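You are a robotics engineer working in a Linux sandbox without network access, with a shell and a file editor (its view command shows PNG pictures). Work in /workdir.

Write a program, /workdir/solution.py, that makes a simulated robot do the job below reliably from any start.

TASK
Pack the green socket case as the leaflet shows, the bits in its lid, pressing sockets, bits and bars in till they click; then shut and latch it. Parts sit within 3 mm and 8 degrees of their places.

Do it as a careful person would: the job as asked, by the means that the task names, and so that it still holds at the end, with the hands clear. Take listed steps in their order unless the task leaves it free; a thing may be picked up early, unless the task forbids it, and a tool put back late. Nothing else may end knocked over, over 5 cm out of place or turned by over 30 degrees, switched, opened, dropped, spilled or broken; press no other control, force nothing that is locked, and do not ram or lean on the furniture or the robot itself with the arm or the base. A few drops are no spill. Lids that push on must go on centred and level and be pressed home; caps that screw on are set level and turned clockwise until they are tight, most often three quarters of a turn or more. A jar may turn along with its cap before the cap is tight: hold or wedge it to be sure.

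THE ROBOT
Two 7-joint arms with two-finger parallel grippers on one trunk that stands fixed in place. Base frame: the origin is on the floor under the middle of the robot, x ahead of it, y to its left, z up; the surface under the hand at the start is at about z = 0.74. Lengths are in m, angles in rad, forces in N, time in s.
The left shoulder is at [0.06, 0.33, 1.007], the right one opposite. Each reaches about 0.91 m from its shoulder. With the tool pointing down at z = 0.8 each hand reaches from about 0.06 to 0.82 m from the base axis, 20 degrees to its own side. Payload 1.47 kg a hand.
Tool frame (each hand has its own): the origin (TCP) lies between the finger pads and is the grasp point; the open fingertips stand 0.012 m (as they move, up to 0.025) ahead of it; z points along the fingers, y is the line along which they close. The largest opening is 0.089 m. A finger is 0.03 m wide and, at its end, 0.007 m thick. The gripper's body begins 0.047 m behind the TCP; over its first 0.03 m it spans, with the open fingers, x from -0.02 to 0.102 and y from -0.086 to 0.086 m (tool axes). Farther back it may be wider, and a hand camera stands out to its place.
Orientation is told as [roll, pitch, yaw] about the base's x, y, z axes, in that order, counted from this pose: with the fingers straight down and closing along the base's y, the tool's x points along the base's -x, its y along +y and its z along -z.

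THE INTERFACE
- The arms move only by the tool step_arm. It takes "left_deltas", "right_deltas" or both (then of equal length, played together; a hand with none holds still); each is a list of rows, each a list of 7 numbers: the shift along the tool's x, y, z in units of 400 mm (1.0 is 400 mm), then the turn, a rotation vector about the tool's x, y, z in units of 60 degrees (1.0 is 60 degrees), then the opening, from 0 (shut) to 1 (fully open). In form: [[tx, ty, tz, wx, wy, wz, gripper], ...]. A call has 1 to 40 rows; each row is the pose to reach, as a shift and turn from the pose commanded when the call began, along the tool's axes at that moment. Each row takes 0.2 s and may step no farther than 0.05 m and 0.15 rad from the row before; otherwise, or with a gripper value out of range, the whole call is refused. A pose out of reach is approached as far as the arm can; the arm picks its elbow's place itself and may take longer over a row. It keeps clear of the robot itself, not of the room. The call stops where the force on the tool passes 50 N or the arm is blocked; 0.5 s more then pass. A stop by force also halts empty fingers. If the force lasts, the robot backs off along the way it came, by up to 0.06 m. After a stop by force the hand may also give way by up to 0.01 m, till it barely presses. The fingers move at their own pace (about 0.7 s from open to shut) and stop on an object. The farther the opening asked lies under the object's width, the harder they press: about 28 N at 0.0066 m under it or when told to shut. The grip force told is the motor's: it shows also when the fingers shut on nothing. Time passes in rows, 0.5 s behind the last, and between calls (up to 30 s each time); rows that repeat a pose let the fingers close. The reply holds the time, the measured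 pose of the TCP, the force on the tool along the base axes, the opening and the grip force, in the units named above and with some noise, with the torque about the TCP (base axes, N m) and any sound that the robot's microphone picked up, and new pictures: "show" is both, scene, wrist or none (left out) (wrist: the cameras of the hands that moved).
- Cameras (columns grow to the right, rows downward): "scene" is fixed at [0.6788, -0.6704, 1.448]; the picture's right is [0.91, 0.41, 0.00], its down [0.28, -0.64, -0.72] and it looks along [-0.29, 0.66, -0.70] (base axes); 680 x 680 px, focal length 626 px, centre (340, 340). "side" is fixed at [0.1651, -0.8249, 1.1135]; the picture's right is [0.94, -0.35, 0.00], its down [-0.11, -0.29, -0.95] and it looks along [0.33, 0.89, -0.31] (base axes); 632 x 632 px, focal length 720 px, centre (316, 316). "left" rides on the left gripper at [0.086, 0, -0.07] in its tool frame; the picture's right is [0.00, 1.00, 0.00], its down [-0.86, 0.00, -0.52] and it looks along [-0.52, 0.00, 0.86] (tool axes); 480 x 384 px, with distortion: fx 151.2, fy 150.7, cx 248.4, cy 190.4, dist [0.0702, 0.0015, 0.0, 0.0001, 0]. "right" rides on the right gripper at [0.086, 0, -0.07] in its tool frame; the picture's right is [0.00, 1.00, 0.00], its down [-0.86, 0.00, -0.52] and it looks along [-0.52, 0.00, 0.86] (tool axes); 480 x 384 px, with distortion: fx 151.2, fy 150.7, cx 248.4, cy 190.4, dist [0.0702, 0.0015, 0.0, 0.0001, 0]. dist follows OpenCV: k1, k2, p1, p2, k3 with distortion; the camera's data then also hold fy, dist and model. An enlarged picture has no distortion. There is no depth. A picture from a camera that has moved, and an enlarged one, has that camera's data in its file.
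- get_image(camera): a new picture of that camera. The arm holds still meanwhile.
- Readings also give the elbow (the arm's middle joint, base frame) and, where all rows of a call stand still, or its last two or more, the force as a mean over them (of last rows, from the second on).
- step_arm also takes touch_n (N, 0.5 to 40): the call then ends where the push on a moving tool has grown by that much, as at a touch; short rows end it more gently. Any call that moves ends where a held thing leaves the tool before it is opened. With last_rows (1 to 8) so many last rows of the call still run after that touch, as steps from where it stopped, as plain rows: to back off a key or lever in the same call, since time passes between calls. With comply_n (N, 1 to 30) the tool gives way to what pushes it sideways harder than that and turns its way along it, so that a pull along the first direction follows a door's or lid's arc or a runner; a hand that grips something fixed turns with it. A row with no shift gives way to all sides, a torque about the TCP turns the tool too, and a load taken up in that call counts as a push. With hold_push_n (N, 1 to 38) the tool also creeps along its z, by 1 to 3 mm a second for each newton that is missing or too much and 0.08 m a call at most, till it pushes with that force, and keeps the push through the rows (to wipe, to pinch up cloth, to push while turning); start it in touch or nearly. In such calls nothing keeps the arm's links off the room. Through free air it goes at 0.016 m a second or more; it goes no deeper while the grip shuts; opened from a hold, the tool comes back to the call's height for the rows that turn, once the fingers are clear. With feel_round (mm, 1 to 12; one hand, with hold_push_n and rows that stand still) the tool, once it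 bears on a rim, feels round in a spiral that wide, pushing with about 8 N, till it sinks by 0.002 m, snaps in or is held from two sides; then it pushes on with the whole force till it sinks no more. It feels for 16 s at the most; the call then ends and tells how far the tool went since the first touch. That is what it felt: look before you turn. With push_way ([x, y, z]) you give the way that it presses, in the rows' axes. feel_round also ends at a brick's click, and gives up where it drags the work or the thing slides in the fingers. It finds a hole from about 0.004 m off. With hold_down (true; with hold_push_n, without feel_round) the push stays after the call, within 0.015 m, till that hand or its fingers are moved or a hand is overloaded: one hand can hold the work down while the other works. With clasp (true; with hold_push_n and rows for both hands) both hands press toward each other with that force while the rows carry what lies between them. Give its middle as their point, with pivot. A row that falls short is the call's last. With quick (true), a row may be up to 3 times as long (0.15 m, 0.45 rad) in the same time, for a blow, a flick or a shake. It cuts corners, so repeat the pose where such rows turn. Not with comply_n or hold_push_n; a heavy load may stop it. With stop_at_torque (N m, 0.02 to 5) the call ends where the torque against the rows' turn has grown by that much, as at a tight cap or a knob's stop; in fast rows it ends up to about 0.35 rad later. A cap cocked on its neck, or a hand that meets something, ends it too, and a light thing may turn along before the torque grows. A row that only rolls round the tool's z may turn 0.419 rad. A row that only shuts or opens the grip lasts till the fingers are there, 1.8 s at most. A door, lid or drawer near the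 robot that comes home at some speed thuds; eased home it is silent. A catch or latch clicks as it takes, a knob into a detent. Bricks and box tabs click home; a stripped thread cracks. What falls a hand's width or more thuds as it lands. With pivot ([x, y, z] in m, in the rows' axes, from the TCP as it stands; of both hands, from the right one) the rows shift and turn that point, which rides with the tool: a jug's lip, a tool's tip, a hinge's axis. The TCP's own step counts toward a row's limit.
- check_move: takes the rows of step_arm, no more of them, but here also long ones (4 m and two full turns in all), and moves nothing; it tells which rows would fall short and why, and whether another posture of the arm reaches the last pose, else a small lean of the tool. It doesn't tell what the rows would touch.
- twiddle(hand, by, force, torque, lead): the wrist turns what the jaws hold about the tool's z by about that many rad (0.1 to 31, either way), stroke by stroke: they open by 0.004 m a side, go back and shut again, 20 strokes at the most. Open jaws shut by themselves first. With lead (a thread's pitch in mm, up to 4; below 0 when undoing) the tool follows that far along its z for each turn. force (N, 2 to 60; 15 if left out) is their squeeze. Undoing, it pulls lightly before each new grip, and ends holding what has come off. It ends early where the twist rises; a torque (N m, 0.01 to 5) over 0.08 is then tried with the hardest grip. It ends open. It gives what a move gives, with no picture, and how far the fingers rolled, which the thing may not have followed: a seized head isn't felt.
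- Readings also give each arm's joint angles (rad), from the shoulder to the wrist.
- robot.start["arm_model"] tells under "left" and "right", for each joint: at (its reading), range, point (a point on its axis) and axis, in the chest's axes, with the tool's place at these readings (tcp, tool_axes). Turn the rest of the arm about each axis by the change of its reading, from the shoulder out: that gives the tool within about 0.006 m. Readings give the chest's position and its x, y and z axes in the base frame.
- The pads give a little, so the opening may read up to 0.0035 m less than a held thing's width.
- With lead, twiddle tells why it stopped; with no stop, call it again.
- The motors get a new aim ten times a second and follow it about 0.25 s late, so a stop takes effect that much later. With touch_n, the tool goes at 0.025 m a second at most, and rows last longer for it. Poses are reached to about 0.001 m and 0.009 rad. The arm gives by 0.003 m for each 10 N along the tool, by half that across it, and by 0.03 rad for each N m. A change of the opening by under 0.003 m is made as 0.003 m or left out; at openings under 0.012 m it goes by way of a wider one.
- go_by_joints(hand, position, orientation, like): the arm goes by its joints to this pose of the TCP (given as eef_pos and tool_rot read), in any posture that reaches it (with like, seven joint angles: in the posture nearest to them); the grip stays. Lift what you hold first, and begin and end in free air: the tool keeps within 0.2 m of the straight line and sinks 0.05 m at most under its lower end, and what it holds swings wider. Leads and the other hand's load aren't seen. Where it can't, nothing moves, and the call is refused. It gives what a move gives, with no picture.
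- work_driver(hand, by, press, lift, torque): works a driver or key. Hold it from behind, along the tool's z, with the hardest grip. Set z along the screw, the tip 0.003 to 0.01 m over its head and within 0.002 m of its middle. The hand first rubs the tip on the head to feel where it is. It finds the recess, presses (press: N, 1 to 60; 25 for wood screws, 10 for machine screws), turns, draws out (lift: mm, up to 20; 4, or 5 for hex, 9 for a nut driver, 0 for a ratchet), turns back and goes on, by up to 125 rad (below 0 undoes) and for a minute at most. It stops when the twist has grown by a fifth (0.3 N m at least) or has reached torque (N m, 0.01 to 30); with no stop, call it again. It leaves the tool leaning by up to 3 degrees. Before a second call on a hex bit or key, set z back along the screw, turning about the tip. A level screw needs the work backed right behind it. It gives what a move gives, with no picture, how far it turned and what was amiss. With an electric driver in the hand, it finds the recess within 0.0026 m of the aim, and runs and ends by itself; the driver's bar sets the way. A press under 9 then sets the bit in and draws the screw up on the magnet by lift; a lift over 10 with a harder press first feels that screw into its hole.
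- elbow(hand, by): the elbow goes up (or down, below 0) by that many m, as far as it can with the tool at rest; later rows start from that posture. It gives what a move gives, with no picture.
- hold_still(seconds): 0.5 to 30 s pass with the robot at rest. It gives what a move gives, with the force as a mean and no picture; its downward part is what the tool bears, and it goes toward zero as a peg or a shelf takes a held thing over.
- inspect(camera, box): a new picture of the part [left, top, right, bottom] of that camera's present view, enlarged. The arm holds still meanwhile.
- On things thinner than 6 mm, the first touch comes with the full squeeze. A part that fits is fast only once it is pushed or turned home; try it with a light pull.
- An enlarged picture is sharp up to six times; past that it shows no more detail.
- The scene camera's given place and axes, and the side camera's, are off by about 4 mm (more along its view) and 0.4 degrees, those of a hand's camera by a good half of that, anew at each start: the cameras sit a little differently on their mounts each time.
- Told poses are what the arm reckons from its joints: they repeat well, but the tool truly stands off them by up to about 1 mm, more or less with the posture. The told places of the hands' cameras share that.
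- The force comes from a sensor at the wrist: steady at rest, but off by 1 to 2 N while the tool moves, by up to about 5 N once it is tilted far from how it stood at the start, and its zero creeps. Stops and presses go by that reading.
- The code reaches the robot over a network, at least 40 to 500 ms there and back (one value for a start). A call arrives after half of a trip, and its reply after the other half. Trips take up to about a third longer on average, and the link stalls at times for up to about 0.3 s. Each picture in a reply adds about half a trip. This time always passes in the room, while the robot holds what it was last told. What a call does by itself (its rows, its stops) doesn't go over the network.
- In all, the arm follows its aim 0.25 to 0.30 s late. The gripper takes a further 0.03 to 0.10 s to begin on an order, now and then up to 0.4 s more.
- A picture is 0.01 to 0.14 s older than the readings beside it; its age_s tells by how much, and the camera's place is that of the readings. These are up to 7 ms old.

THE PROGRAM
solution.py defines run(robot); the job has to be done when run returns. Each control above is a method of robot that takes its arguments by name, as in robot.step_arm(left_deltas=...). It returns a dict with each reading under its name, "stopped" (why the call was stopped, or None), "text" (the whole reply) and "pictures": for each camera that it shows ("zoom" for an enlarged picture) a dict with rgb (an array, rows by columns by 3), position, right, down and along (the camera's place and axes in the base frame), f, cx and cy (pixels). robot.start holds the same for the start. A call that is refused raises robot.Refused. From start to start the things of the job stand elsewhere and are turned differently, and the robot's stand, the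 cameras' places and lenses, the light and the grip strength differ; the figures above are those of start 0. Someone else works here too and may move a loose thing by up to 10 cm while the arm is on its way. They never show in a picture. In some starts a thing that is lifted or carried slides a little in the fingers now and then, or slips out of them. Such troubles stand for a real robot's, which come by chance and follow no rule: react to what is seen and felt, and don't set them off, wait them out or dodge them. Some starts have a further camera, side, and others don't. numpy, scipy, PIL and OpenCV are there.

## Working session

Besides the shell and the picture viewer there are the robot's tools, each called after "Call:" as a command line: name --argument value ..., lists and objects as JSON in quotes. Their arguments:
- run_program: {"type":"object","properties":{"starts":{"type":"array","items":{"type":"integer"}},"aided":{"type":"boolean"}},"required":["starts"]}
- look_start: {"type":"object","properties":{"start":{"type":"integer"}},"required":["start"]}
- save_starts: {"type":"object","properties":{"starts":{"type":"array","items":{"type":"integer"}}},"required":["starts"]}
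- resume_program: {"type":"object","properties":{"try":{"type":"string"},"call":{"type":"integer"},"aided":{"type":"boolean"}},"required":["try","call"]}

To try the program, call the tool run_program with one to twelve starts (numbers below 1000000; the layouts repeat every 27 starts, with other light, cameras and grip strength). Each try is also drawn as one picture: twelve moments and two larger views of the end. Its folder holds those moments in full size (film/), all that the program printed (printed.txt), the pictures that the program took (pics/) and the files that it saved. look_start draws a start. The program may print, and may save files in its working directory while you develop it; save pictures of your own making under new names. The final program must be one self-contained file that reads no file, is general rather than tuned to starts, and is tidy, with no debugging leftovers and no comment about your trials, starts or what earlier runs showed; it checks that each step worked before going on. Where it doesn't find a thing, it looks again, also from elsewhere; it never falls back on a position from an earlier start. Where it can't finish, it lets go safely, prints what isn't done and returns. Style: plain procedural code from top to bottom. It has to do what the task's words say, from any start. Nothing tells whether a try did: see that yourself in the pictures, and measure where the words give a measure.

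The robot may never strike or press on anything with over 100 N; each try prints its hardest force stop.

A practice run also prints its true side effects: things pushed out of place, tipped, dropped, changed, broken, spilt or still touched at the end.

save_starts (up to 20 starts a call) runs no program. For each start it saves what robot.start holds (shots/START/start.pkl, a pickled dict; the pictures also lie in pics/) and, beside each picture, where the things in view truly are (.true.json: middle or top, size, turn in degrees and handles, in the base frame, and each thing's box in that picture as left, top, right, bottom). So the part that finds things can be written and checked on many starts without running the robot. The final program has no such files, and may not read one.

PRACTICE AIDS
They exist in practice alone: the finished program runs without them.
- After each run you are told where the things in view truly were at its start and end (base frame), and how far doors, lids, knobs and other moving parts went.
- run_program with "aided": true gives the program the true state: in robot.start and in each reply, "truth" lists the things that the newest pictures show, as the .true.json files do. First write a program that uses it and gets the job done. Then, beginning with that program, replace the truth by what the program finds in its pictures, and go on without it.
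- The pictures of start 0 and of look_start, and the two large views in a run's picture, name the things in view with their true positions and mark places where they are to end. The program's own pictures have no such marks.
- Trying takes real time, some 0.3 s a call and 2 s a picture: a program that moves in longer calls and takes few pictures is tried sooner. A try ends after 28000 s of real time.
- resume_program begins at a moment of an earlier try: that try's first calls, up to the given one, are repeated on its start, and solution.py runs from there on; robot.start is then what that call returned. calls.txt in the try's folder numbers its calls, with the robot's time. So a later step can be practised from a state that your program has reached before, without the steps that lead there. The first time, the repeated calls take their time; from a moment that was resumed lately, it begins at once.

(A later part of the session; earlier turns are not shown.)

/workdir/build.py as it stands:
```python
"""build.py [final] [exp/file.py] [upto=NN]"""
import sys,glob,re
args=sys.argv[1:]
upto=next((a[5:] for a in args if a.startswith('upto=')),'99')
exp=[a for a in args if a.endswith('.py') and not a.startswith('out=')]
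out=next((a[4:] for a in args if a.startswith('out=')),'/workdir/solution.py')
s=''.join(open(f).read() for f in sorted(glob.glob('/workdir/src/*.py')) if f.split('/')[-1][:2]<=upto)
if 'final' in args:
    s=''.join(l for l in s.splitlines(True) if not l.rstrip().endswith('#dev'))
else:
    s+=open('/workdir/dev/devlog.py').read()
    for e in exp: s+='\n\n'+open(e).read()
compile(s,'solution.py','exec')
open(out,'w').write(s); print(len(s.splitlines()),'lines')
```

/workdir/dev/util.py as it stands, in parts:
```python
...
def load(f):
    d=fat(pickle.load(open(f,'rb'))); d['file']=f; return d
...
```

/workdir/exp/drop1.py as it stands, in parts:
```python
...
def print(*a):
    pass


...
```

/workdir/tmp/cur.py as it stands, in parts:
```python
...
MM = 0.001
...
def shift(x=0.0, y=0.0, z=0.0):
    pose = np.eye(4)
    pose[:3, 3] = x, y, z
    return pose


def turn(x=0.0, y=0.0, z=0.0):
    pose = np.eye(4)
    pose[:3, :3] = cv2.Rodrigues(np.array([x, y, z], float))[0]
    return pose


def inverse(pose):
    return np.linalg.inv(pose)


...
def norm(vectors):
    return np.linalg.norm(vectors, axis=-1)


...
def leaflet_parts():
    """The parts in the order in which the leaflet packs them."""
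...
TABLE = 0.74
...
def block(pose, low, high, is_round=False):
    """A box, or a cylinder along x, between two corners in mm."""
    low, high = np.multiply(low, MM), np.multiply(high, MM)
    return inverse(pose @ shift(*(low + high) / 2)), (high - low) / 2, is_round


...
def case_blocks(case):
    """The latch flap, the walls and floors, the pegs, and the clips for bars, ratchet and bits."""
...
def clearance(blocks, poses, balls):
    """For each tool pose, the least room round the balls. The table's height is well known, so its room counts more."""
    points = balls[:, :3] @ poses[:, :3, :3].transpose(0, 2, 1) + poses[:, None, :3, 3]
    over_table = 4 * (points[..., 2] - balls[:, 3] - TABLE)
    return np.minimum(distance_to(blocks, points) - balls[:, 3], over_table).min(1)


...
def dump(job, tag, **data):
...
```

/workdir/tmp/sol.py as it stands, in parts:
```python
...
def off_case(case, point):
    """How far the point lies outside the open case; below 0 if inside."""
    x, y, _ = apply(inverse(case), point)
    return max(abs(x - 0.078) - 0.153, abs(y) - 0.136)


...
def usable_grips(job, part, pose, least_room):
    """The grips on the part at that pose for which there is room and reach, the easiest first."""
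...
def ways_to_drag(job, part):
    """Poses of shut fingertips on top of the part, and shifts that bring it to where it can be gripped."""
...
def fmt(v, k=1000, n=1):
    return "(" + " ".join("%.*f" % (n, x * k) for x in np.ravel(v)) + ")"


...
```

```bash
cd /workdir && cat src/55_looking.py; cat dev/plans.py | head -40; cat dev/devlog.py
```

```text
# ---------------------------------------------------------------- looking

def calibrate(job, hand):
    """Find how the camera sits on its mount from where it sees the fingers."""
    arm = job[hand]
    view = photograph(job, hand, apply(arm["pose"], box_corners((-16, -42, 0), (16, 42, 28))))
    fingers, score = fit([view], finger_model(view["width"]), [view["tool"]] * 8, (3, 3, 3, 0, 0, 0), view["tool"])
    if score > 0.55:
        arm["mount errors"].append(arm["mount_error"] - (inverse(view["tool"]) @ fingers)[:3, 3])
        arm["mount_error"] = np.mean(arm["mount errors"], axis=0)
    log("calibrate", hand, fmt(arm["mount_error"]), "%.2f" % score)  #dev


def place_case(job, pose):
    job["case"] = pose
    for part in job["parts"]:
        if part["seated"]:
            part["pose"] = pose @ part["seat"]


def camera_over(arm, point, height, yaw):
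    """The pose of the tool, that high over the table, that has the camera straight over the point."""
    tool = tool_pose((0, 0, TABLE + height), yaw, (0, 10 * DEG))
    return shift(*(point[:2] - (tool @ arm["mount"])[:2, 3])) @ tool


def look_round(job):
    """Pictures of the whole table, from other places each time."""
    aside = [(0, 0), (0.05, -0.05), (-0.06, 0.04)][job["surveys"] % 3]
    job["surveys"] += 1
    views = []
    for hand in HANDS:
        arm, side = job[hand], side_of(hand)
        park(job, other(hand))
        for y in (0.14 * side, 0.42 * side):
            fly(job, hand, camera_over(arm, (0.52 + aside[0], y + side * aside[1]), 0.28, side * 90 * DEG), 0.06)
            for tile in itertools.product((0.33, 0.55, 0.77), (y - 0.07, y + 0.07), [TABLE]):
                views.append(photograph(job, hand, tile + box_corners((-125, -85, 0), (125, 85, 0))))
            before = arm["mount_error"]
            calibrate(job, hand)
            for view in views[-6:]:
                view["camera"][:3, 3] += view["tool"][:3, :3] @ (arm["mount_error"] - before)
    return views


def look_behind_lid(job):
    """Pictures of the strip of table that the open lid hides from the front."""
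    hand, case = hand_by(job, job["case"]), job["case"]
    stations = [[camera_over(job[hand], apply(case, (x, 0, 0)), 0.16, yaw * DEG * side_of(hand))]
                for x in np.arange(0.28, 0.1, -0.02) for yaw in (135, 90, 170)]
    fly(job, hand, first_easy(job, hand, stations)[0], 0.06)
    return [photograph(job, hand, ring(apply(case, (0.25, y, 0)), 0.09)) for y in (0.07, -0.07)]


def survey(job):
    """Look over the whole table and find the case and the loose parts."""
    views = look_round(job)
    if "room" not in job:
        job["room"] = find_room(views)
    case = find_case(job, views)
    job["shut"] = case is None
    if case is None and all(part["seated"] for part in job["parts"]):
        case = find_shut_case(views)
    if case is None:
        raise Setback("the case is not in view")
    place_case(job, case)
    if not job["shut"]:
        views += look_behind_lid(job)
        dump(job, "survey", views=views, truth=job["robot"].truth)  #dev
        find_parts(job, views)
    job["stale"] = False
    log("survey", fmt(case[:3, 3]), [part["name"] for part in job["parts"] if part["pose"] is None])  #dev


def held_solids(arm):
    return [part_solid(arm["part"], arm["pose"] @ arm["hold"], 3)] if arm["part"] else []


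def measure_case(job, hand, spot, points):
    """Fit the open case round a spot of it to a picture of those of its points; tells whether it fits."""
    view = photograph(job, hand, apply(job["case"], points))
    model = placed(case_model(job["parts"]), inverse(shift(*spot)))
    hinge = apply(job["case"], box_corners((70, -136, 5), (86, 136, 27)))
    hidden = [hinge, *held_solids(job[hand]), *finger_solids(view)]
    guess = shift(z=TABLE - job["case"][2, 3]) @ job["case"] @ shift(*spot)
    pose, score = fit([view], model, [guess] * 4, (2, 2, 0.7, 0, 0, 0.7), hidden=hidden, rounds=10)
    log("case", fmt((pose - guess)[:3, 3]), "%.1f deg %.2f" % (rotation_vector(pose @ inverse(guess))[2] / DEG, score))  #dev
    dump(job, "case", view=view, name="case", pose=pose @ shift(*-np.asarray(spot)), score=score, hidden=hidden)  #dev
    if score > 0.46:
        place_case(job, pose @ inverse(shift(*spot)))
    return score > 0.46


def track_case(job, hand, spot, radius):
    """Measure the open case anew: close by, failing that as a whole, failing that after a search."""
    close_by = np.vstack([ring(spot, radius), ring((0.1, spot[1], 0), 0.025)])
    whole = ring((0.08, 0.5 * spot[1], 0), 0.15)
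    if measure_case(job, hand, spot, close_by) or measure_case(job, hand, spot, whole):
        return
    job["stale"] = True
    around = [photograph(job, hand, ring(point, 0.13)) for point in ring(apply(job["case"], (0.1, 0, 0)), 0.11, 4)]
    found = find_case(job, around, held_solids(job[hand]))
    if found is not None:
        place_case(job, found)
    if found is None or not measure_case(job, hand, spot, whole):
        raise Setback("the case is not where it was")


def shows_other_colour(job, view, part, pose):
    """Whether the band at that pose clearly has the colour of another part of about the same shape."""
    model = part["model"]
    on_band = model[(model[:, 10] == LAYERS.index(part["colour"])) & (model[:, 11] > 0)]
    points, _, shown, _ = aspect(view, clear_pixels(view, finger_solids(view)), on_band, pose[None])
    if shown.sum() < 8:
        return False
    pixels = pixel_index(view, project(view, apply(pose, points[shown]))[0])
    hue, saturation, _ = np.float32(layer(view, "hsv").reshape(-1, 3)[pixels]).T
    off = {name: np.where(saturation > 0.25, np.abs((hue - middle + 180) % 360 - 180), 180)
           for name, (middle, _, _) in HUES.items()}
    off["white"] = np.full(len(hue), 25 if part["colour"] == "white" or saturation.max() < 0.2 else 180)
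    alike = [each for each in job["parts"]
             if each["kind"] == part["kind"] and abs(each["width"] - part["width"]) < 4 * MM]
    return any(np.mean(off[each["colour"]] + 10 < np.minimum(off[part["colour"]], 45)) > 0.35 for each in alike)


def forget_place(part):
    part["not at"].append(part["pose"][:3, 3])
    part["pose"] = None


def look_closely(job, hand, points):
    """Two pictures of the points from above, one from either side."""
    arm, middle, views = job[hand], np.mean(points, axis=0), []
    yaws = [yaw_and_lean(arm["aim"])[0], 90 * DEG * side_of(hand), 135 * DEG * side_of(hand)]
    stations = [camera_over(arm, middle - (back, 0, 0), 0.11, yaw) for back in (0, 0.03, 0.06, 0.1) for yaw in yaws]
    for tool in first_easy(job, hand, [[each @ shift(y=0.04), each @ shift(y=-0.04)] for each in stations]):
        travel(job, hand, tool)
        views.append(photograph(job, hand, points))
    return views


def shows_other_shape(job, views, part, pose, score):
    """Whether another loose part of the same colour clearly matches better at that pose."""
    for rival in job["parts"] if 0.4 < score < 0.6 else ():
        if rival is not part and rival["colour"] == part["colour"] and not rival["seated"]:
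            rival_pose, rival_score = fit_on_table(job, views, rival, colour_spot(part, pose))
            if rival_score > score + 0.1 and runs_through(part_blocks([{**part, "pose": pose}]), rival, rival_pose):
                return True
    return False


def identified(job, views, part, fits):
    """The best of the fits that does not turn out to be another part."""
    return best_of([(pose, score) for pose, score in fits
                    if not any(shows_other_colour(job, view, part, pose) for view in views)
                    and not shows_other_shape(job, views, part, pose, score)], fits[0][0][:3, 3])


def examine(job, hand, part):
    """Measure a loose part anew from two places above it, and the case too if it lies in that."""
    point = colour_spot(part, part["pose"])
    views, outside = look_closely(job, hand, part_solid(part, part["pose"], 22)), off_case(job["case"], point)
    if outside < 0:
        spot = apply(inverse(job["case"]), point) * (1, 1, 0)
        measure_case(job, hand, spot, ring(spot, 0.08))
    fits = [fit_on_table(job, views, part, point) if outside > -0.005 else best_of([], point)]
    if outside < part["length"] / 2 and fits[0][1] < 0.55:
        pose, score = fit_aloft(job, views, part, point, 0.012 + part["length"] / 8)
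        fits += [(pose, score)] if score > fits[0][1] + 0.1 else []
    pose, score = identified(job, views, part, fits)
    log("sight", part["name"], fmt((pose - part["pose"])[:3, 3]), "%.1f deg %.2f close" % (skew(pose, part["pose"]) / DEG, score))  #dev
    dump(job, "sight", view=views[0], views=views[1:], name=part["name"], pose=pose, score=score, guess=part["pose"], case=job["case"], truth=job["robot"].truth)  #dev
    if score < 0.45:
        forget_place(part)
        raise Setback(f"the {part['name']} is not where it was")
    part["pose"] = pose


def sight_part(job, hand, part):
    """Measure a loose part anew from where the hand is, or from above if it does not show well from there."""
    over, pose, score = job[hand]["aim"], part["pose"], 0
    end_on = abs(unit((over @ job[hand]["mount"] - pose)[:3, 3]) @ pose[:3, 0]) > np.cos(20 * DEG)
    if not end_on and not is_aloft(part, pose):
        views = [photograph(job, hand, part_solid(part, pose, 22))]
        pose, score = identified(job, views, part, [fit_on_table(job, views, part, colour_spot(part, pose))])
        log("sight", part["name"], fmt((pose - part["pose"])[:3, 3]), "%.1f deg %.2f" % (skew(pose, part["pose"]) / DEG, score))  #dev
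        dump(job, "sight", view=views[0], views=views[1:], name=part["name"], pose=pose, score=score, guess=part["pose"], case=job["case"], truth=job["robot"].truth)  #dev
    if score > 0.52:
        part["pose"] = pose
    else:
        examine(job, hand, part)
        travel(job, hand, over)


def search_case(job, part):
    """Look for a part in the case from close by, patch by patch, beginning where it was last."""
    hand, case, pitch = hand_by(job, job["case"]), job["case"], max(0.062, 0.6 * part["length"])
    last = (case @ part["seat"])[:3, 3] if part["last at"] is None else part["last at"]
    xs, ys = (np.linspace(low, high, 2 * round((high - low) / pitch) + 1)[1::2]
              for low, high in [(-0.08, 0.236), (-0.14, 0.14)])
    patches = sorted(apply(case, list(itertools.product(xs, ys, [0.02]))), key=lambda point: norm(point - last))
    best = 0.5 if part["pose"] is None else 0.55
    for point in patches:
        views = look_closely(job, hand, ring(point, 0.7 * pitch + part["length"] / 2))
        pose, score = identified(job, views, part, [fit_aloft(job, views, part, point, 0.62 * pitch)])
        log("search", part["name"], fmt(apply(inverse(case), point), n=0), fmt(apply(inverse(case), pose[:3, 3]), n=0), "%.2f" % score)  #dev
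        dump(job, "search", view=views[0], views=views[1:], name=part["name"], pose=pose, score=score, guess=shift(*point), case=case, truth=job["robot"].truth)  #dev
        if score - mistrust(part, pose) > best:
            part["pose"], best = pose, score - mistrust(part, pose)
        if best > 0.6:
            break


def sight_held(job, hand):
    """Measure how the part sits between the fingers."""
    arm = job[hand]
    part = arm["part"]
    view = photograph(job, hand, part_solid(part, arm["pose"] @ arm["hold"], 10))
    hidden = finger_solids(view) if part["kind"] in ("bar", "ratchet") else ()
    model = part["model"][part["model"][:, 11] > 0] if part["kind"] == "bar" else part["model"]
    guess = view["tool"] @ arm["hold"]
    pose, score = fit([view], model, [guess] * 4, (1.5, 0.3, 0.3, 0.3, 1, 1), view["tool"], hidden)
    if gap(pose, guess)[0] > 1.5 * MM or score < 0.6:
        spread = (4, 0.3, 1 if part["name"] == "long bar" else 4, 0.3, 8, 1)
        slid, better = fit([view], model, [guess] * 24, spread, view["tool"], hidden, 16)
        if better > score + 0.04:
            pose, score = slid, better
    log("held", part["name"], fmt((inverse(view["tool"]) @ pose - arm["hold"])[:3, 3]), "%.1f deg %.2f" % (skew(pose, guess) / DEG, score))  #dev
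    dump(job, "held", view=view, name=part["name"], pose=pose, score=score)  #dev
    if score < 0.4:
        raise Setback(f"the {part['name']} does not sit in the fingers as it should")
    arm["hold"] = inverse(view["tool"]) @ pose
import sys,glob,pickle,re; sys.path.insert(0,'/workdir/tmp')
from cur import *
seen={}
for d in sorted(glob.glob('/workdir/runs/0[23]*'),reverse=True):
    s=int(d.split('start')[1])%27; ks=sorted(glob.glob(d+'/k*.pkl'))
    if s in seen or len(ks)<3: continue
    j=pickle.load(open(ks[1],'rb'))
    if 'room' in j and 'case' in j: seen[s]=j
for s in sorted(seen)[int(sys.argv[1])::2]:
    job=seen[s]; out=[]
    for p in job['parts']:
        p['failed grips']=[]
        if p['pose'] is not None and (p['kind']!='socket' or p['pose'][0,3]<0.42):
            t=time.time()
            try: w=next_move(job,p); c=w['cost']
            except Setback: c=99
            if c>(6 if p['kind']=='socket' else 3): out.append('%s %s %.1f %.0fs'%(p['name'][:6],fmt(p['pose'][:2,3],n=0),c,time.time()-t))
        p['seated']=True; p['pose']=job['case']@p['seat']
    print(s,'; '.join(out),flush=True)


T0 = time.time()
STD = ("time_s", "left_", "right_", "chest", "right joints allow", "left joints allow", "truth")


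def log(*a):
    with open("log.txt", "a") as f:
        f.write(" ".join(["[%4.0f]" % (time.time() - T0), *map(str, a)]) + "\n")


def fmt(v, k=1000, n=1):
    return "(" + " ".join("%.*f" % (n, x * k) for x in np.ravel(v)) + ")"


def log_move(job, hand, reply, n, options):
    arm = job[hand]
    yaw, lean = yaw_and_lean(arm["pose"])
    extra = [l for l in reply["text"].split("\n") if not l.startswith(STD)]
    log("   #%d t%.0f %s n%d" % (getattr(job["robot"], "calls", 0), reply["time_s"], hand[0], n), fmt(arm["pose"][:3, 3]), fmt([yaw, *lean], 1 / DEG, 0), "err", fmt(arm["pose"][:3, 3] - arm["aim"][:3, 3]),
        "F", fmt(arm["force"], 1), "w %.1f/%.1f g%.0f" % (arm["width"] * 1000, arm["opening"] * 1000, reply[hand + "_grasp_force"]), "q", fmt(arm["joints"], 1, 2), "M", fmt(reply[hand + "_wrist_torque"], 1, 2), options or "", " | ".join(extra).replace("the force on the tool changed by as much as was asked; the commanded pose now lies on the row's line, as far along as the tool got", "TOUCH"))


class Counting:
    def __init__(self, robot):
        self.robot, self.calls, self.start, self.Refused, self.truth = robot, 0, robot.start, robot.Refused, {}
        for t in robot.start.get("truth") or []:
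            self.truth[t["name"]] = t

    def __getattr__(self, name):
        def call(**k):
            self.calls += 1
            r = getattr(self.robot, name)(**k)
            for t in r.get("truth") or []:
                self.truth[t["name"]] = t
            self.last = r
            return r
        return call


def dump(job, tag, **data):
    import pickle
    def slim(v):
            return {k: (cv2.imencode(".png", x)[1].tobytes() if k == "rgb" else slim(x)) for k, x in v.items() if k not in ("robot", "layers", "colour", "heights")}
        if isinstance(v, (list, tuple)):
            return type(v)(slim(x) for x in v)
        return v
    pickle.dump(slim(data), open("d%04d_%s.pkl" % (job["robot"].calls, tag), "wb"))


def checkpoint(job):
    import pickle
    state = {k: v for k, v in job.items() if k != "robot"}
    state["parts"] = [{k: v for k, v in p.items() if k != "model"} for p in job["parts"]]
    for h in HANDS:
        state[h] = {**job[h], "lens": {k: v for k, v in job[h]["lens"].items() if k != "rgb"}}
    pickle.dump(state, open("k%04d.pkl" % job["robot"].calls, "wb"))
```

```bash
cd /workdir && sed -n 80,216p src/80_closing.py; grep -n "part_balls\|part_blocks" src/*.py | cut -c1-170
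```

```text
            raise Setback("the fingers met something in the lid")
        feel(job, hand, tool @ shift(distance + 0.01), 25)
        ease_off(job, hand)
        glide(job, hand, job[hand]["aim"] @ shift(-0.003))
        place_case(job, shift(*(job[hand]["pose"] - tool)[:2, 3]) @ job["case"])
        rise(job, hand)
        track_case(job, hand, (0.107, 0, 0), 0.1)


def make_room(job, part):
    """Draw the case nearer if its lid is in the way or a clip is out of reach; free a part that is hemmed in."""
    def leaves_room(job, case):
        return any(grip["cost"] < 4 for grip in usable_grips({**job, "case": case}, part, part["pose"], 0.002))

    if apply(inverse(job["case"]), part["pose"][:3, 3])[0] > 0.225 and not is_aloft(part, part["pose"]):
        draw_case(job, leaves_room)
    if part["kind"] == "bit":
        draw_case(job, clips_in_reach)
    if not usable_grips(job, part, part["pose"], 0.7 * MM):
        drag_free(job, part)


def sight_shut_case(job, hand):
    """Measure the shut case from above."""
    park(job, other(hand))
    yaw = heading(job["case"][:, 0]) + side_of(hand) * 90 * DEG
    fly(job, hand, camera_over(job[hand], job["case"][:3, 3], 0.19, yaw), 0.06)
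    views = [photograph(job, hand, ring(apply(job["case"], (0, y, 0.054)), 0.11)) for y in (0.07, -0.07)]
    dump(job, "shut", views=views, case=job["case"], truth=job["robot"].truth)  #dev
    case = find_shut_case(views)
    if case is None:
        raise Setback("the shut case is not in view")
    job["case"], job["shut"] = case, True


def shut_lid(job):
    """Swing the lid over by its latch flap and ease it down."""
    cost, hand, stance = lid_stance(job, job["case"])
    if np.isinf(cost):
        raise Setback("the latch flap is out of reach")
    arm = job[hand]
    log("--- lid", hand, stance)  #dev
    park(job, other(hand))
    for _ in range(2):
        travel(job, hand, lid_strokes(job["case"], *stance)[0][0], 0.048)
        track_case(job, hand, (0.18, 0, 0), 0.1)
    fold_up, swing_over, lower = lid_strokes(job["case"], *stance)
    settle(job, hand, shift(z=0.03) @ fold_up[0])
    if feel(job, hand, fold_up[0], 5):
        raise Setback("the fingers met something beside the latch flap")
    follow(job, hand, fold_up)
    glide(job, hand, swing_over[0], pace=0.01)
    for poses in ([arm["aim"]], swing_over[:6], swing_over[6:18], swing_over[18:]):
        follow(job, hand, poses, 0)
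        if not 0.002 < arm["width"] < 0.02:
            raise Setback("the latch flap is not between the fingers")
    play(job, hand, [arm["aim"]], 0.014)
    glide(job, hand, lower[0], 0.022, 0.002)
    play(job, hand, lower, touch_n=12)
    glide(job, hand, arm["aim"] @ shift(z=-0.03), pace=0.005)
    glide(job, hand, raised(arm["aim"], TABLE + 0.13), pace=0.02)
    sight_shut_case(job, hand)


def latch_strokes(case, roll):
    """Tool poses that fold the flap down, the pose from which it is pressed, and the one that backs the case."""
    def shut_fingers(tip, pitch):
        return moved_to(case, tip) @ turn(x=roll * DEG) @ turn(y=pitch * DEG) @ DOWN @ shift(z=-tip_reach(0))

    fold_down = [shut_fingers(on_flap(case, 180, fold, (19.5, 0, -5)), -8) @ shift(0.012, 0, 0.004)
                 for fold in range(-25, 86, 5)]
    before = shut_fingers(apply(case, (-0.108, 0, 0.002 + 0.006 * np.sin(abs(roll) * DEG))), 0)
    behind = case @ tool_pose((0.091, 0, 0.01 + tip_reach(0.06)), np.pi)
    return fold_down, before, behind


def latch_stance(job):
    """The hand that presses the latch, and how far it rolls to its own side to keep clear of the other arm."""
    options = []
    for hand, lean in itertools.product(HANDS, (0, 15, 30)):
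        fold_down, before, behind = latch_strokes(job["case"], -lean * side_of(hand))
        tools = {hand: np.array([raised(fold_down[0], TABLE + 0.13), before]), other(hand): behind[None]}
        slacks = [reach(job, each, poses).min() for each, poses in tools.items()]
        spines = [arm_line(job[each], poses) for each, poses in tools.items()]
        apart = norm(spines[0][:, None] - spines[1]).min()
        options.append((min(*slacks, 6 * (apart - 0.12), 0.3) - lean / 1000, hand, -lean * side_of(hand)))
    log("latch options", options)  #dev
    return max(options)[1:]


def step_both(job, goals):
    """Move both hands at once. Returns why they stopped, or None."""
    reply = job["robot"].step_arm(**{hand + "_deltas": [row_to(job[hand], goals[hand])] * 2 for hand in HANDS})
    note_readings(job, reply)
    listen(job, reply)
    for hand in HANDS:
        job[hand]["aim"] = job[hand]["pose"] if reply["stopped"] else goals[hand]
        log_move(job, hand, reply, 2, {})  #dev
    return reply["stopped"]


def latch(job):
    """Fold the flap down and press it onto its catch, with the other hand behind the case."""
    front, roll = latch_stance(job)
    back = other(front)
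    fold_down, before, behind = latch_strokes(job["case"], roll)
    inward = {front: job["case"][:3, 0], back: -job["case"][:3, 0]}
    log("--- latch", front)  #dev
    park(job, front)
    clear_of_case = shift(*-0.016 * inward[back]) @ behind
    travel(job, back, raised(clear_of_case, TABLE + 0.12), 0.06)
    if feel(job, back, clear_of_case, 5) or not feel(job, back, shift(*0.005 * inward[back]) @ behind, 2.5):
        raise Setback("the back of the case is not where it was seen")
    log("back at", fmt(apply(inverse(job["case"]), job[back]["pose"][:3, 3])))  #dev
    travel(job, front, raised(fold_down[0], TABLE + 0.12), 0)
    job["clicked"] = False
    if feel(job, front, fold_down[0], 5):
        raise Setback("the fingers met something over the latch flap")
    play(job, front, fold_down, touch_n=15)
    glide(job, front, shift(*-0.008 * inward[front]) @ job[front]["aim"], pace=0.005)
    feel(job, front, shift(*-0.004 * inward[front]) @ before, 5)
    for _ in range(24):
        if job["clicked"] or norm(job[front]["force"]) > 42:
            break
        steps = {hand: 0.002 if hand == front or norm(job[front]["force"]) > 5 else 0 for hand in HANDS}
        goals = {hand: push_step(job[hand], inward[hand], steps[hand], 0.15 * MM * job[hand]["force"])
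                 for hand in HANDS}
        if step_both(job, goals):
            break
    job["latched"] = job["clicked"]
    step_both(job, {hand: moved_to(job[hand]["aim"], job[hand]["pose"][:3, 3] - 0.01 * inward[hand]) for hand in HANDS})
    for hand in (back, front):
        glide(job, hand, raised(job[hand]["aim"], TABLE + 0.13), pace=0.015)
    park(job, front)
    log("===== latch clicked", job["latched"])  #dev
    if not job["latched"]:
        raise Setback("the latch has not clicked")
src/45_finding.py:146:    return case_blocks(job["case"])[3:9] + part_blocks([part for part in job["parts"] if part["seated"]])
src/45_finding.py:150:    return distance_to(blocks, part_balls(part, pose)[:, :3]).min() < 0.001
src/45_finding.py:237:            if parts[i]["pose"] is not None or runs_through(part_blocks(job["parts"]), parts[i], pose):
src/50_clear.py:21:def part_balls(part, hold):
src/50_clear.py:31:    return np.vstack([balls, part_balls(arm["part"], arm["hold"])]) if arm["part"] else balls
src/50_clear.py:61:def part_blocks(parts):
src/50_clear.py:68:    return room_blocks(job) + case_blocks(job["case"]) + part_blocks(others)
src/55_looking.py:149:            if rival_score > score + 0.1 and runs_through(part_blocks([{**part, "pose": pose}]), rival, rival_pose):
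src/60_planning.py:132:                              clearance(blocks, shift(z=0.008) @ moves @ rest, part_balls(part, np.eye(4))) - 0.008)
src/70_handling.py:29:    free = clearance(case_blocks(job["case"])[:2], shift(z=0.004) @ ways, part_balls(arm["part"], arm["hold"])) > -0.003
src/70_handling.py:104:    start = min(clearance(blocks, shift(z=0.002)[None], part_balls(part, pose))[0], 0)
src/70_handling.py:110:            if room.max() < 0 or clearance(blocks, shift(z=0.002)[None] @ move, part_balls(part, pose)) < start - 0.002:
src/80_closing.py:59:        if distance_to(swept, part_balls(part, pose)[:, :3]).min() < part["width"] / 2:
```

```bash
cd /workdir && sed -n '/^def runs_through/,/^def find_parts/p' src/45_finding.py
```

```text
def runs_through(blocks, part, pose):
    return distance_to(blocks, part_balls(part, pose)[:, :3]).min() < 0.001


def fit_on_table(job, views, part, point):
    """The best pose of a part that rests on the table with its colour near the point, and its agreement."""
    hidden = [solid for view in views for solid in finger_solids(view)]
    behind_case = any(may_hide(job["case"], view, point) for view in views)
    tucked_in = behind_case and off_case(job["case"], point) < 0.04
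    hidden += case_solids(job["case"]) if behind_case else []
    doubt = (0.4 if tucked_in else 0.18) * part["length"] if part["colour"] == "white" else 0
    options = {"spread": (4, 4, 0, 0, 0, 7), "hidden": hidden, "share": 0.7 if tucked_in else 0.8}
    fits = [fit(views, model_on_table(part, poses[0]), poses, **options) for poses in resting_poses(part, point, doubt)]
    if part["kind"] == "bar" and fits[0][1] > 0.25:
        fits.append(fit(views, part["model"], slid_along(part, fits[0][0]), **options))
    pose, score = best_of([found for found in fits if not runs_through(fixed_blocks(job), part, found[0])], point)
    return pose, score * (MIRROR_ALLOWANCE if part["kind"] == "bar" else 1)


def attitudes(part):
    """Evenly spread ways in which the part may be turned about its colour spot when it rests on other things."""
    step, lowest, highest = {"socket": (18, -90, 90), "bit": (18, -54, 90)}.get(part["kind"], (5, -15, 15))
    if part["name"] == "short bar":
        step, lowest, highest = 10, -40, 90
    return np.array([turn(z=yaw) @ turn(y=-slope) @ shift(-colour_offset(part))
                     for slope in np.arange(lowest, highest + 1, step) * DEG
                     for yaw in np.linspace(0, 2 * np.pi, max(round(360 * np.cos(slope) / step), 1), endpoint=False)])


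def fit_aloft(job, views, part, point, doubt):
    """The best pose of a part in or on the case with its colour that near to the point, and its agreement."""
    model, blocks, steps = model_in_case(part), fixed_blocks(job), np.arange(-doubt, doubt + MM, 0.003)
    hidden = [solid for view in views for solid in finger_solids(view)]
    hidden += look_alikes(job, part)
    places = np.array(list(itertools.product(point[0] + steps, point[1] + steps, TABLE + np.arange(13, 46, 5) * MM)))
    likely = distance_to(blocks, places) > 0.005
    for view in views:
        pixels, depth = project(view, places)
        size = int(part["width"] * view["f"] / depth.mean()) + 1
        shown = cv2.blur(np.maximum(layer(view, part["colour"]), layer(view, "chrome")), (size, size))
        likely &= shown.ravel()[pixel_index(view, pixels)] > 38
    if not likely.any():
        return best_of([], point)
    places, rough = np.vstack([places[likely].mean(0), places[likely]]), []
    clears = [clear_pixels(view, hidden) for view in views]
    for attitude in attitudes(part):
        poses = np.repeat(attitude[None], len(places), axis=0)
        poses[:, :3, 3] += places
        over_floor = poses[:, 2, 3] - abs(attitude[2, 0]) * part["length"] / 2 > TABLE + 0.003
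        scores = agreement(views, clears, model[::2], poses[None], 1.5 * MM, 0.6)[0] * over_floor
        rough.append((poses[scores.argmax()], scores.max()))
    guesses = [pose for pose, _ in sorted(rough, key=lambda found: -found[1])]
    spread = (1.5, 1.5, 2.5, *[min(5, 0.25 / part["length"])] * 3)
    fits = [fit(views, model, guesses[first:60:4], spread, hidden=hidden, share=0.6) for first in range(4)]
    fits += [fit(views, model, [pose] * 6, spread, hidden=hidden, share=0.6) for pose, _ in fits]
    return best_of([found for found in fits if distance_to(blocks, colour_spot(part, found[0])) > 0.004], point)


def colour_offset(part):
    """How far ahead of a part's middle the patch lies by which it is noticed."""
    return 0.0 if part["colour"] == "white" else {"socket": 0.004, "bit": -0.008, "ratchet": 0.014}[part["kind"]]


def colour_spot(part, pose):
    return apply(pose, (colour_offset(part), 0, 0))


def middles(mask, closing, least_area):
    return [points[norm(points - (points.min(0) + points.max(0)) / 2).argmin()]
            for points in blobs(mask, closing, least_area)]


def mistrust(part, pose):
    """How much less a match counts where the part has been sought in vain."""
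    return 0.12 * sum(norm(pose[:3, 3] - place) < max(0.02, part["length"] / 2) for place in part["not at"])


def match_parts(job, views, parts, places, least):
    """Share the places out among the parts so that they match best; those that match that well get their poses."""
    merits, poses = np.zeros((len(parts), min(len(places), 18))), {}
    for i, j in np.ndindex(*merits.shape):
        for group in views_of(views, places[j], parts[i]["length"] / 2)[:2]:
            pose, score = fit_on_table(job, group, parts[i], places[j])
            if score - mistrust(parts[i], pose) - least > merits[i, j]:
                merits[i, j], poses[i, j] = score - mistrust(parts[i], pose) - least, pose
    parts and log("match", *["%s %s" % (p["name"], fmt(np.where(s > 0, s + least, 0), 100, 0)) for p, s in zip(parts, merits)])  #dev
    while merits.any():
        for (i, j), pose in poses.items():
            if parts[i]["pose"] is not None or runs_through(part_blocks(job["parts"]), parts[i], pose):
                merits[i, j] = 0
        pairs = zip(*optimize.linear_sum_assignment(-merits ** 2))
        i, j = max(pairs, key=lambda pair: merits[pair] * parts[pair[0]]["length"])
        if merits[i, j] > 0:
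            parts[i]["pose"], parts[i]["score"] = poses[i, j], least + merits[i, j]


def missing(job, colour=None):
    return [part for part in job["parts"] if part["pose"] is None and colour in (None, part["colour"])]


def merged(places, more):
    """The places, and those of the further ones that lie apart from them."""
    for place in more:
        places = places if any(norm((place - each)[:2]) < 0.018 for each in places) else [*places, place]
    return places


def find_parts(job, views):
```

```bash
cd /workdir && python3 build.py out=tmp/cur.py >/dev/null && cp tmp/cur.py tmp/old34.py && cat > dev/mc_make.py <<'EOF'
import sys,glob,pickle; sys.path.insert(0,'/workdir/tmp')
from old34 import *
rng=np.random.default_rng(int(sys.argv[1]))
def shape(p):
    e=p['length']/MM/2; r=p['width']/MM/2
    return {'socket':[(-15,15,r,0)],'bit':[(-25,1,8.6,0),(1,25,3.5,0)],'bar':[(-e,22-e,8.5,0),(22-e,e,5.7,0)],
            'ratchet':[(-101,-70,12,-1),(-70,10,6.5,-3),(10,101,9.7,-3.3)]}[p['kind']]
def pts(p):
    out=[]
    for a,b,r,z in shape(p):
        for x in (a+1,b-1):
            out+=[(x,(r-1)*np.cos(t),(r-1)*np.sin(t),1) for t in np.arange(0,6.28,0.785)] if r>5 else []
        out+=[(x,0,0,r) for x in np.linspace(a+min(r,(b-a)/2),b-min(r,(b-a)/2),max(2,int((b-a)/5)))]
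    return np.array(out)*MM
parts=leaflet_parts(); case=shift(0,0,TABLE); res=[]
for idx,n in {0:[(3,16),(7,24),(9,30),(11,30)],1:[(8,20),(14,40),(17,40)]}[int(sys.argv[1])]:
    part=parts[idx]
    blocks=case_blocks(case)[3:-11]
    blocks+=[block(case,(-12.3,y-5,0),(6.3,y+5,19)) for y in (-9,-100.5)]+[block(case,(-15,y-5,0),(9,y+5,19)) for y in (112.5,-55)]
    blocks+=case_blocks(case)[-7:]
    for q in parts[:idx]:
        blocks+=[block(case@q['seat']@shift(z=z*MM),(a,-r,-r),(b,r,r),True) for a,b,r,z in shape(q)]
    balls=pts(part)
    P=np.array([shift(rng.uniform(-.069,.225),rng.uniform(-.13,.13),TABLE+.055)@turn(z=rng.uniform(0,6.28))@turn(y=rng.normal(0,.1)) for _ in range(n)])
    com=np.array([{'bit':-0.009,'bar':-0.008}.get(part['kind'],0),0,0,1])
    stop=rng.choice([250,900],n)
    for it in range(900):
        s=[2,1,0.4][it%3]
        Q=np.repeat(P,3,0); Q[:,:3,:3]=Rotation.from_rotvec(rng.normal(0,s*MM/part['length']*2,(3*n,3))).as_matrix()@Q[:,:3,:3]
        Q[:,:3,3]+=rng.normal((0,0,-0.3*s*MM),(s*.6*MM,s*.6*MM,s*.4*MM),(3*n,3))
        dz=(Q@com)[:,2]-np.repeat((P@com)[:,2],3)+0.12*norm((Q@com-np.repeat(P@com,3,0))[:,:2])
        dz=np.where(clearance(blocks,Q,balls)>0,dz,1).reshape(n,3)
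        k=dz.argmin(1); ok=(dz.min(1)<0)&(it<stop)
        P[ok]=Q.reshape(n,3,4,4)[np.arange(n),k][ok]
    res+=[(idx,inverse(case)@p) for p in P]
    print(idx,np.round((P[:,2,3]-TABLE)*1000),flush=True)
pickle.dump(res,open('/workdir/tmp/mc%s.pkl'%sys.argv[1],'wb'))
EOF
(OMP_NUM_THREADS=1 timeout 500 python3 dev/mc_make.py 0 & OMP_NUM_THREADS=1 timeout 500 python3 dev/mc_make.py 1; wait)
```

```text
3 [14. 19. 21. 14. 14. 19. 14. 35. 14. 38. 19. 45. 24. 19. 35. 14.]
7 [19. 17. 17. 17. 19. 47. 17. 17. 17. 41. 17. 17. 29. 17. 17. 20. 19. 19.
 17. 23. 17. 17. 17. 42.]
8 [36. 11. 30. 39. 11. 24. 33. 34. 29. 29. 35. 29. 25. 23. 34. 34. 11. 32.
 26. 30.]
9 [12. 38. 35. 36. 31. 25. 11. 39. 12. 12. 24. 27. 22. 28. 27. 38. 28. 39.
 12. 11. 26. 22. 20. 25. 21. 12. 24. 11. 39. 40.]
14 [13. 36. 23. 30. 21. 13. 12. 29. 13. 29.  8. 13. 13. 30. 20. 41. 20. 26.
 13. 38. 30. 13. 21. 13. 36. 29. 13. 13. 13. 19. 35. 29. 37. 43. 16. 27.
 37. 17. 19. 21.]
11 [44. 18. 21. 13. 13. 13. 13. 29. 13. 25. 29. 20. 21. 19. 26. 13. 13. 19.
 38. 28. 13. 23. 16. 35. 30. 35. 12. 35. 13. 29.]
17 [37. 15. 37. 29. 28. 37. 26. 36. 13. 13. 13. 38. 13. 35. 25. 38. 38. 13.
 12. 25. 44. 12. 29. 29. 13. 31. 26. 36. 13. 24. 13. 29. 13. 23. 19. 12.
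 27. 25. 20. 33.]
```

```bash
cd /workdir && ls runs/034_start288/k*.pkl | tail -30 | tr '\n' ' '; cat > dev/mc_eval.py <<'EOF'
import sys,glob,pickle,importlib,collections; sys.path.insert(0,'/workdir/tmp')
globals().update({k:v for k,v in vars(importlib.import_module(sys.argv[1])).items() if not k.startswith('__')})
half=int(sys.argv[2])
data=pickle.load(open('/workdir/tmp/mc0.pkl','rb'))+pickle.load(open('/workdir/tmp/mc1.pkl','rb'))
job=pickle.load(open(sorted(glob.glob('/workdir/runs/034_start288/k*.pkl'))[-1],'rb'))
y=[p for p in job['parts'] if p['name']=='yellow bit'][0]
data.append((13,inverse(job['case'])@y['pose']))
only=[int(a) for a in sys.argv[3:]]
out={}
for n,(idx,pose) in enumerate(data):
    if (only and n not in only) or (not only and n%2!=half): continue
    job['parts']=leaflet_parts()
    for p in job['parts'][:idx]: p['seated']=True; p['pose']=job['case']@p['seat']
    part=job['parts'][idx]; part['pose']=job['case']@pose
    if off_case(job['case'],part['pose'][:3,3])>0: continue
    t=time.time()
    g=usable_grips(job,part,part['pose'],0.7*MM)
    if g: r='grip'
    elif ways_to_drag(job,part): r='drag'
    elif usable_grips(job,part,part['pose'],-2.5*MM): r='tight'
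    else: r='none'
    out[n]=r
    if r!='grip' or only: print(n,part['name'],fmt(pose[:3,3],n=0),fmt(pose[:3,0],1,2),r,'%.1fs'%(time.time()-t),flush=True)
print(collections.Counter(out.values()))
EOF
(OMP_NUM_THREADS=1 timeout 550 python3 dev/mc_eval.py old34 0 > tmp/e0.txt & OMP_NUM_THREADS=1 timeout 550 python3 dev/mc_eval.py old34 1 > tmp/e1.txt; wait); cat tmp/e0.txt tmp/e1.txt
```

```text
runs/034_start288/k1047.pkl runs/034_start288/k1081.pkl runs/034_start288/k1093.pkl runs/034_start288/k1164.pkl runs/034_start288/k1231.pkl runs/034_start288/k1300.pkl runs/034_start288/k1369.pkl runs/034_start288/k1440.pkl runs/034_start288/k1503.pkl runs/034_start288/k1579.pkl runs/034_start288/k1614.pkl runs/034_start288/k1644.pkl runs/034_start288/k1678.pkl runs/034_start288/k1743.pkl runs/034_start288/k1808.pkl runs/034_start288/k1831.pkl runs/034_start288/k1898.pkl runs/034_start288/k1918.pkl runs/034_start288/k1942.pkl runs/034_start288/k2011.pkl runs/034_start288/k2080.pkl runs/034_start288/k2143.pkl runs/034_start288/k2214.pkl runs/034_start288/k2279.pkl runs/034_start288/k2346.pkl runs/034_start288/k2411.pkl runs/034_start288/k2435.pkl runs/034_start288/k2504.pkl runs/034_start288/k2575.pkl runs/034_start288/k2638.pkl 0 13 mm socket (113 -60 14) (0.54 0.84 0.00) tight 10.3s
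2 13 mm socket (100 116 21) (0.11 -0.55 -0.83) drag 3.6s
10 13 mm socket (98 -40 19) (0.00 -0.00 1.00) drag 4.1s
16 19 mm socket (-55 115 19) (0.00 0.00 1.00) drag 1.6s
30 19 mm socket (206 111 17) (0.92 -0.39 0.01) drag 6.3s
32 19 mm socket (207 -115 19) (0.00 -0.01 1.00) drag 3.4s
40 short bar (14 34 12) (-0.10 0.99 -0.05) tight 3.4s
46 short bar (111 91 11) (0.28 -0.96 -0.05) tight 1.8s
48 short bar (105 -60 12) (-0.13 0.99 -0.04) drag 4.1s
56 short bar (28 77 28) (0.36 -0.82 0.46) drag 0.8s
66 short bar (13 107 24) (0.49 -0.77 -0.41) tight 2.0s
72 red bit (-15 40 21) (0.93 -0.00 0.38) tight 4.4s
74 red bit (103 -103 13) (0.14 0.99 -0.03) drag 5.0s
76 red bit (101 -87 13) (-0.38 -0.92 -0.00) tight 6.0s
86 red bit (-20 13 13) (0.20 0.98 -0.01) none 3.8s
92 red bit (-37 106 16) (0.74 -0.65 0.16) tight 2.1s
94 red bit (-53 23 30) (0.33 -0.90 0.27) drag 10.0s
96 red bit (101 -19 12) (-0.45 0.89 -0.03) none 8.2s
98 red bit (-21 -63 13) (-0.06 1.00 -0.01) none 4.6s
122 green bit (101 37 23) (-0.65 0.60 0.47) drag 7.6s
126 green bit (-20 -13 12) (0.27 0.96 -0.03) none 2.9s
134 green bit (-16 41 20) (0.65 -0.69 0.33) drag 4.9s
138 green bit (-24 -85 13) (-0.06 1.00 -0.01) none 2.6s
142 green bit (28 38 21) (0.23 -0.89 0.40) drag 8.6s
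146 green bit (17 69 13) (-0.42 -0.91 -0.01) none 6.1s
148 green bit (20 -12 13) (-0.40 0.92 -0.00) none 2.6s
154 green bit (0 -36 16) (-0.99 -0.11 0.13) tight 1.3s
164 white bit (137 120 28) (-0.96 -0.06 0.27) drag 2.7s
168 white bit (101 40 13) (0.11 0.99 -0.00) drag 10.2s
170 white bit (164 -14 13) (-1.00 -0.02 0.00) drag 2.0s
172 white bit (212 91 13) (0.34 -0.94 -0.00) drag 8.3s
178 white bit (103 101 12) (0.32 -0.95 -0.04) none 4.3s
184 white bit (171 -108 13) (-0.87 0.49 -0.00) drag 5.0s
186 white bit (-36 56 26) (-0.50 0.62 0.61) drag 9.3s
188 white bit (99 47 13) (-0.42 -0.91 -0.01) tight 9.9s
190 white bit (23 93 13) (0.22 0.98 -0.00) tight 4.5s
192 white bit (161 -104 13) (0.38 0.93 -0.00) drag 0.7s
194 white bit (-31 14 19) (-0.51 -0.82 0.27) none 8.5s
200 yellow bit (-22 -123 13) (1.00 -0.08 -0.04) tight 1.2s
Counter({'grip': 59, 'drag': 19, 'tight': 11, 'none': 9})
5 13 mm socket (-50 -111 19) (-0.00 -0.84 -0.54) drag 1.6s
15 13 mm socket (50 -91 14) (0.99 0.16 -0.01) drag 1.2s
51 short bar (99 -52 27) (-0.51 0.75 0.42) drag 2.4s
53 short bar (96 65 28) (0.53 0.67 -0.52) drag 2.7s
63 short bar (63 50 25) (-0.03 0.90 -0.44) none 1.7s
71 red bit (16 -32 18) (-0.53 0.82 0.23) tight 6.1s
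83 red bit (10 52 19) (-0.61 -0.73 0.31) tight 9.1s
85 red bit (110 12 13) (0.44 0.90 -0.00) tight 5.8s
87 red bit (12 -17 19) (-0.52 0.80 0.31) drag 8.7s
101 long bar (22 -27 11) (0.12 -0.99 -0.02) drag 1.2s
131 green bit (193 87 13) (-0.88 0.47 -0.00) drag 5.7s
141 green bit (-36 -119 13) (-0.99 -0.14 -0.00) none 0.9s
143 green bit (24 -103 13) (0.37 0.93 -0.00) none 0.7s
147 green bit (22 104 13) (-0.29 -0.96 -0.01) tight 2.8s
149 green bit (14 -16 19) (-0.82 0.47 0.31) tight 6.2s
157 green bit (35 94 17) (0.98 0.08 0.18) tight 0.7s
181 white bit (109 16 12) (0.25 -0.97 -0.02) tight 8.4s
189 white bit (97 -100 24) (-0.59 0.61 0.53) drag 7.2s
191 white bit (162 112 29) (-0.57 -0.44 0.69) tight 5.2s
193 white bit (-28 -117 23) (-0.15 -0.86 0.48) drag 3.3s
195 white bit (201 -52 12) (-0.73 -0.69 -0.01) drag 5.5s
Counter({'grip': 77, 'drag': 10, 'tight': 8, 'none': 3})
```

```bash
cd /workdir && cat dev/pick.py; grep -n "sight red bit\|sight orange bit\|sight yellow bit" -B1 runs/034_start288/log.txt | cut -c1-110 | head -20; ls runs/034_start288 | grep -E "d(09|10|11)" | grep sight | tr '\n' ' '
```

```text
"""pick.py size RUN:call[,call..] ... : montage of given dumps"""
import sys; sys.path.insert(0,'/workdir/dev')
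from vis import *
size=int(sys.argv[1]); M={p['name']:p['model'] for p in leaflet_parts()}; M['case']=case_model(leaflet_parts()); ims=[]
for a in sys.argv[2:]:
    if ':' not in a: continue
    run,cs=a.split(':')
    for c in cs.split(','):
        f=glob.glob(f'/workdir/runs/*{run}/d{int(c):04d}_*.pkl')[-1]; d,V=views_in(f)
        ims.append(overlay(V[0],[(M[d['name']],d['pose'])],size,pad=60,hidden=d.get('hidden',()),text='%s %s %.2f'%(f.split('/')[-1][1:-4],d['name'][:6],d['score']),crop=d['name']!='case' and 'full' not in sys.argv,lines='lines' in sys.argv))
save('/workdir/tmp/s1.png',mont(ims,min(len(ims),1300//size),size))
962-[2346]    #1016 t1642 r n5 (507.7 -464.1 835.7) (21 -0 0) err (0.3 0.2 0.7) F (0.0 0.5 -0.3) w 29.5/29.3 g
963:[2347] sight red bit (0.6 2.4 0.0) 0.5 deg 0.73
--
1000-[2433]    #1050 t1699 r n2 (395.7 -438.1 835.1) (116 0 0) err (-0.2 -0.1 0.1) F (-0.3 0.6 -0.4) w 28.8/29
1001:[2434] sight orange bit (-1.3 2.7 0.0) 1.4 deg 0.68
--
1038-[2516]    #1084 t1748 r n2 (317.3 -333.8 835.0) (90 0 -0) err (-0.4 0.3 0.0) F (0.1 0.6 -0.2) w 28.8/29.3
1039:[2517] sight yellow bit (-1.2 2.3 0.0) 1.4 deg 0.75
--
1085-[2612] case (-0.6 1.0 -0.6) 0.1 deg 0.52
1086:[2613] sight yellow bit (-0.2 -0.1 -0.6) 2.7 deg 0.70 close
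--
1091-[2625] case (0.7 -0.3 -1.1) -0.1 deg 0.54
1092:[2627] sight yellow bit (0.8 -0.4 0.6) 0.4 deg 0.74 close
--
1134-[2717] case (-0.4 0.8 -0.0) 0.1 deg 0.51
1135:[2718] sight yellow bit (-0.2 -0.7 0.0) 2.9 deg 0.71 close
--
1142-[2733] case (0.5 2.2 -0.6) -0.2 deg 0.48
1143:[2735] sight yellow bit (0.7 1.8 0.5) 0.6 deg 0.72 close
d0927_sight.pkl d0955_sight.pkl d0982_sight.pkl d1017_sight.pkl d1051_sight.pkl d1085_sight.pkl d1151_sight.pkl d1157_sight.pkl 
```

```bash
cd /workdir && timeout 100 python3 dev/pick.py 430 034_start288:1017,1085,1151
```

```text
(no output)
```

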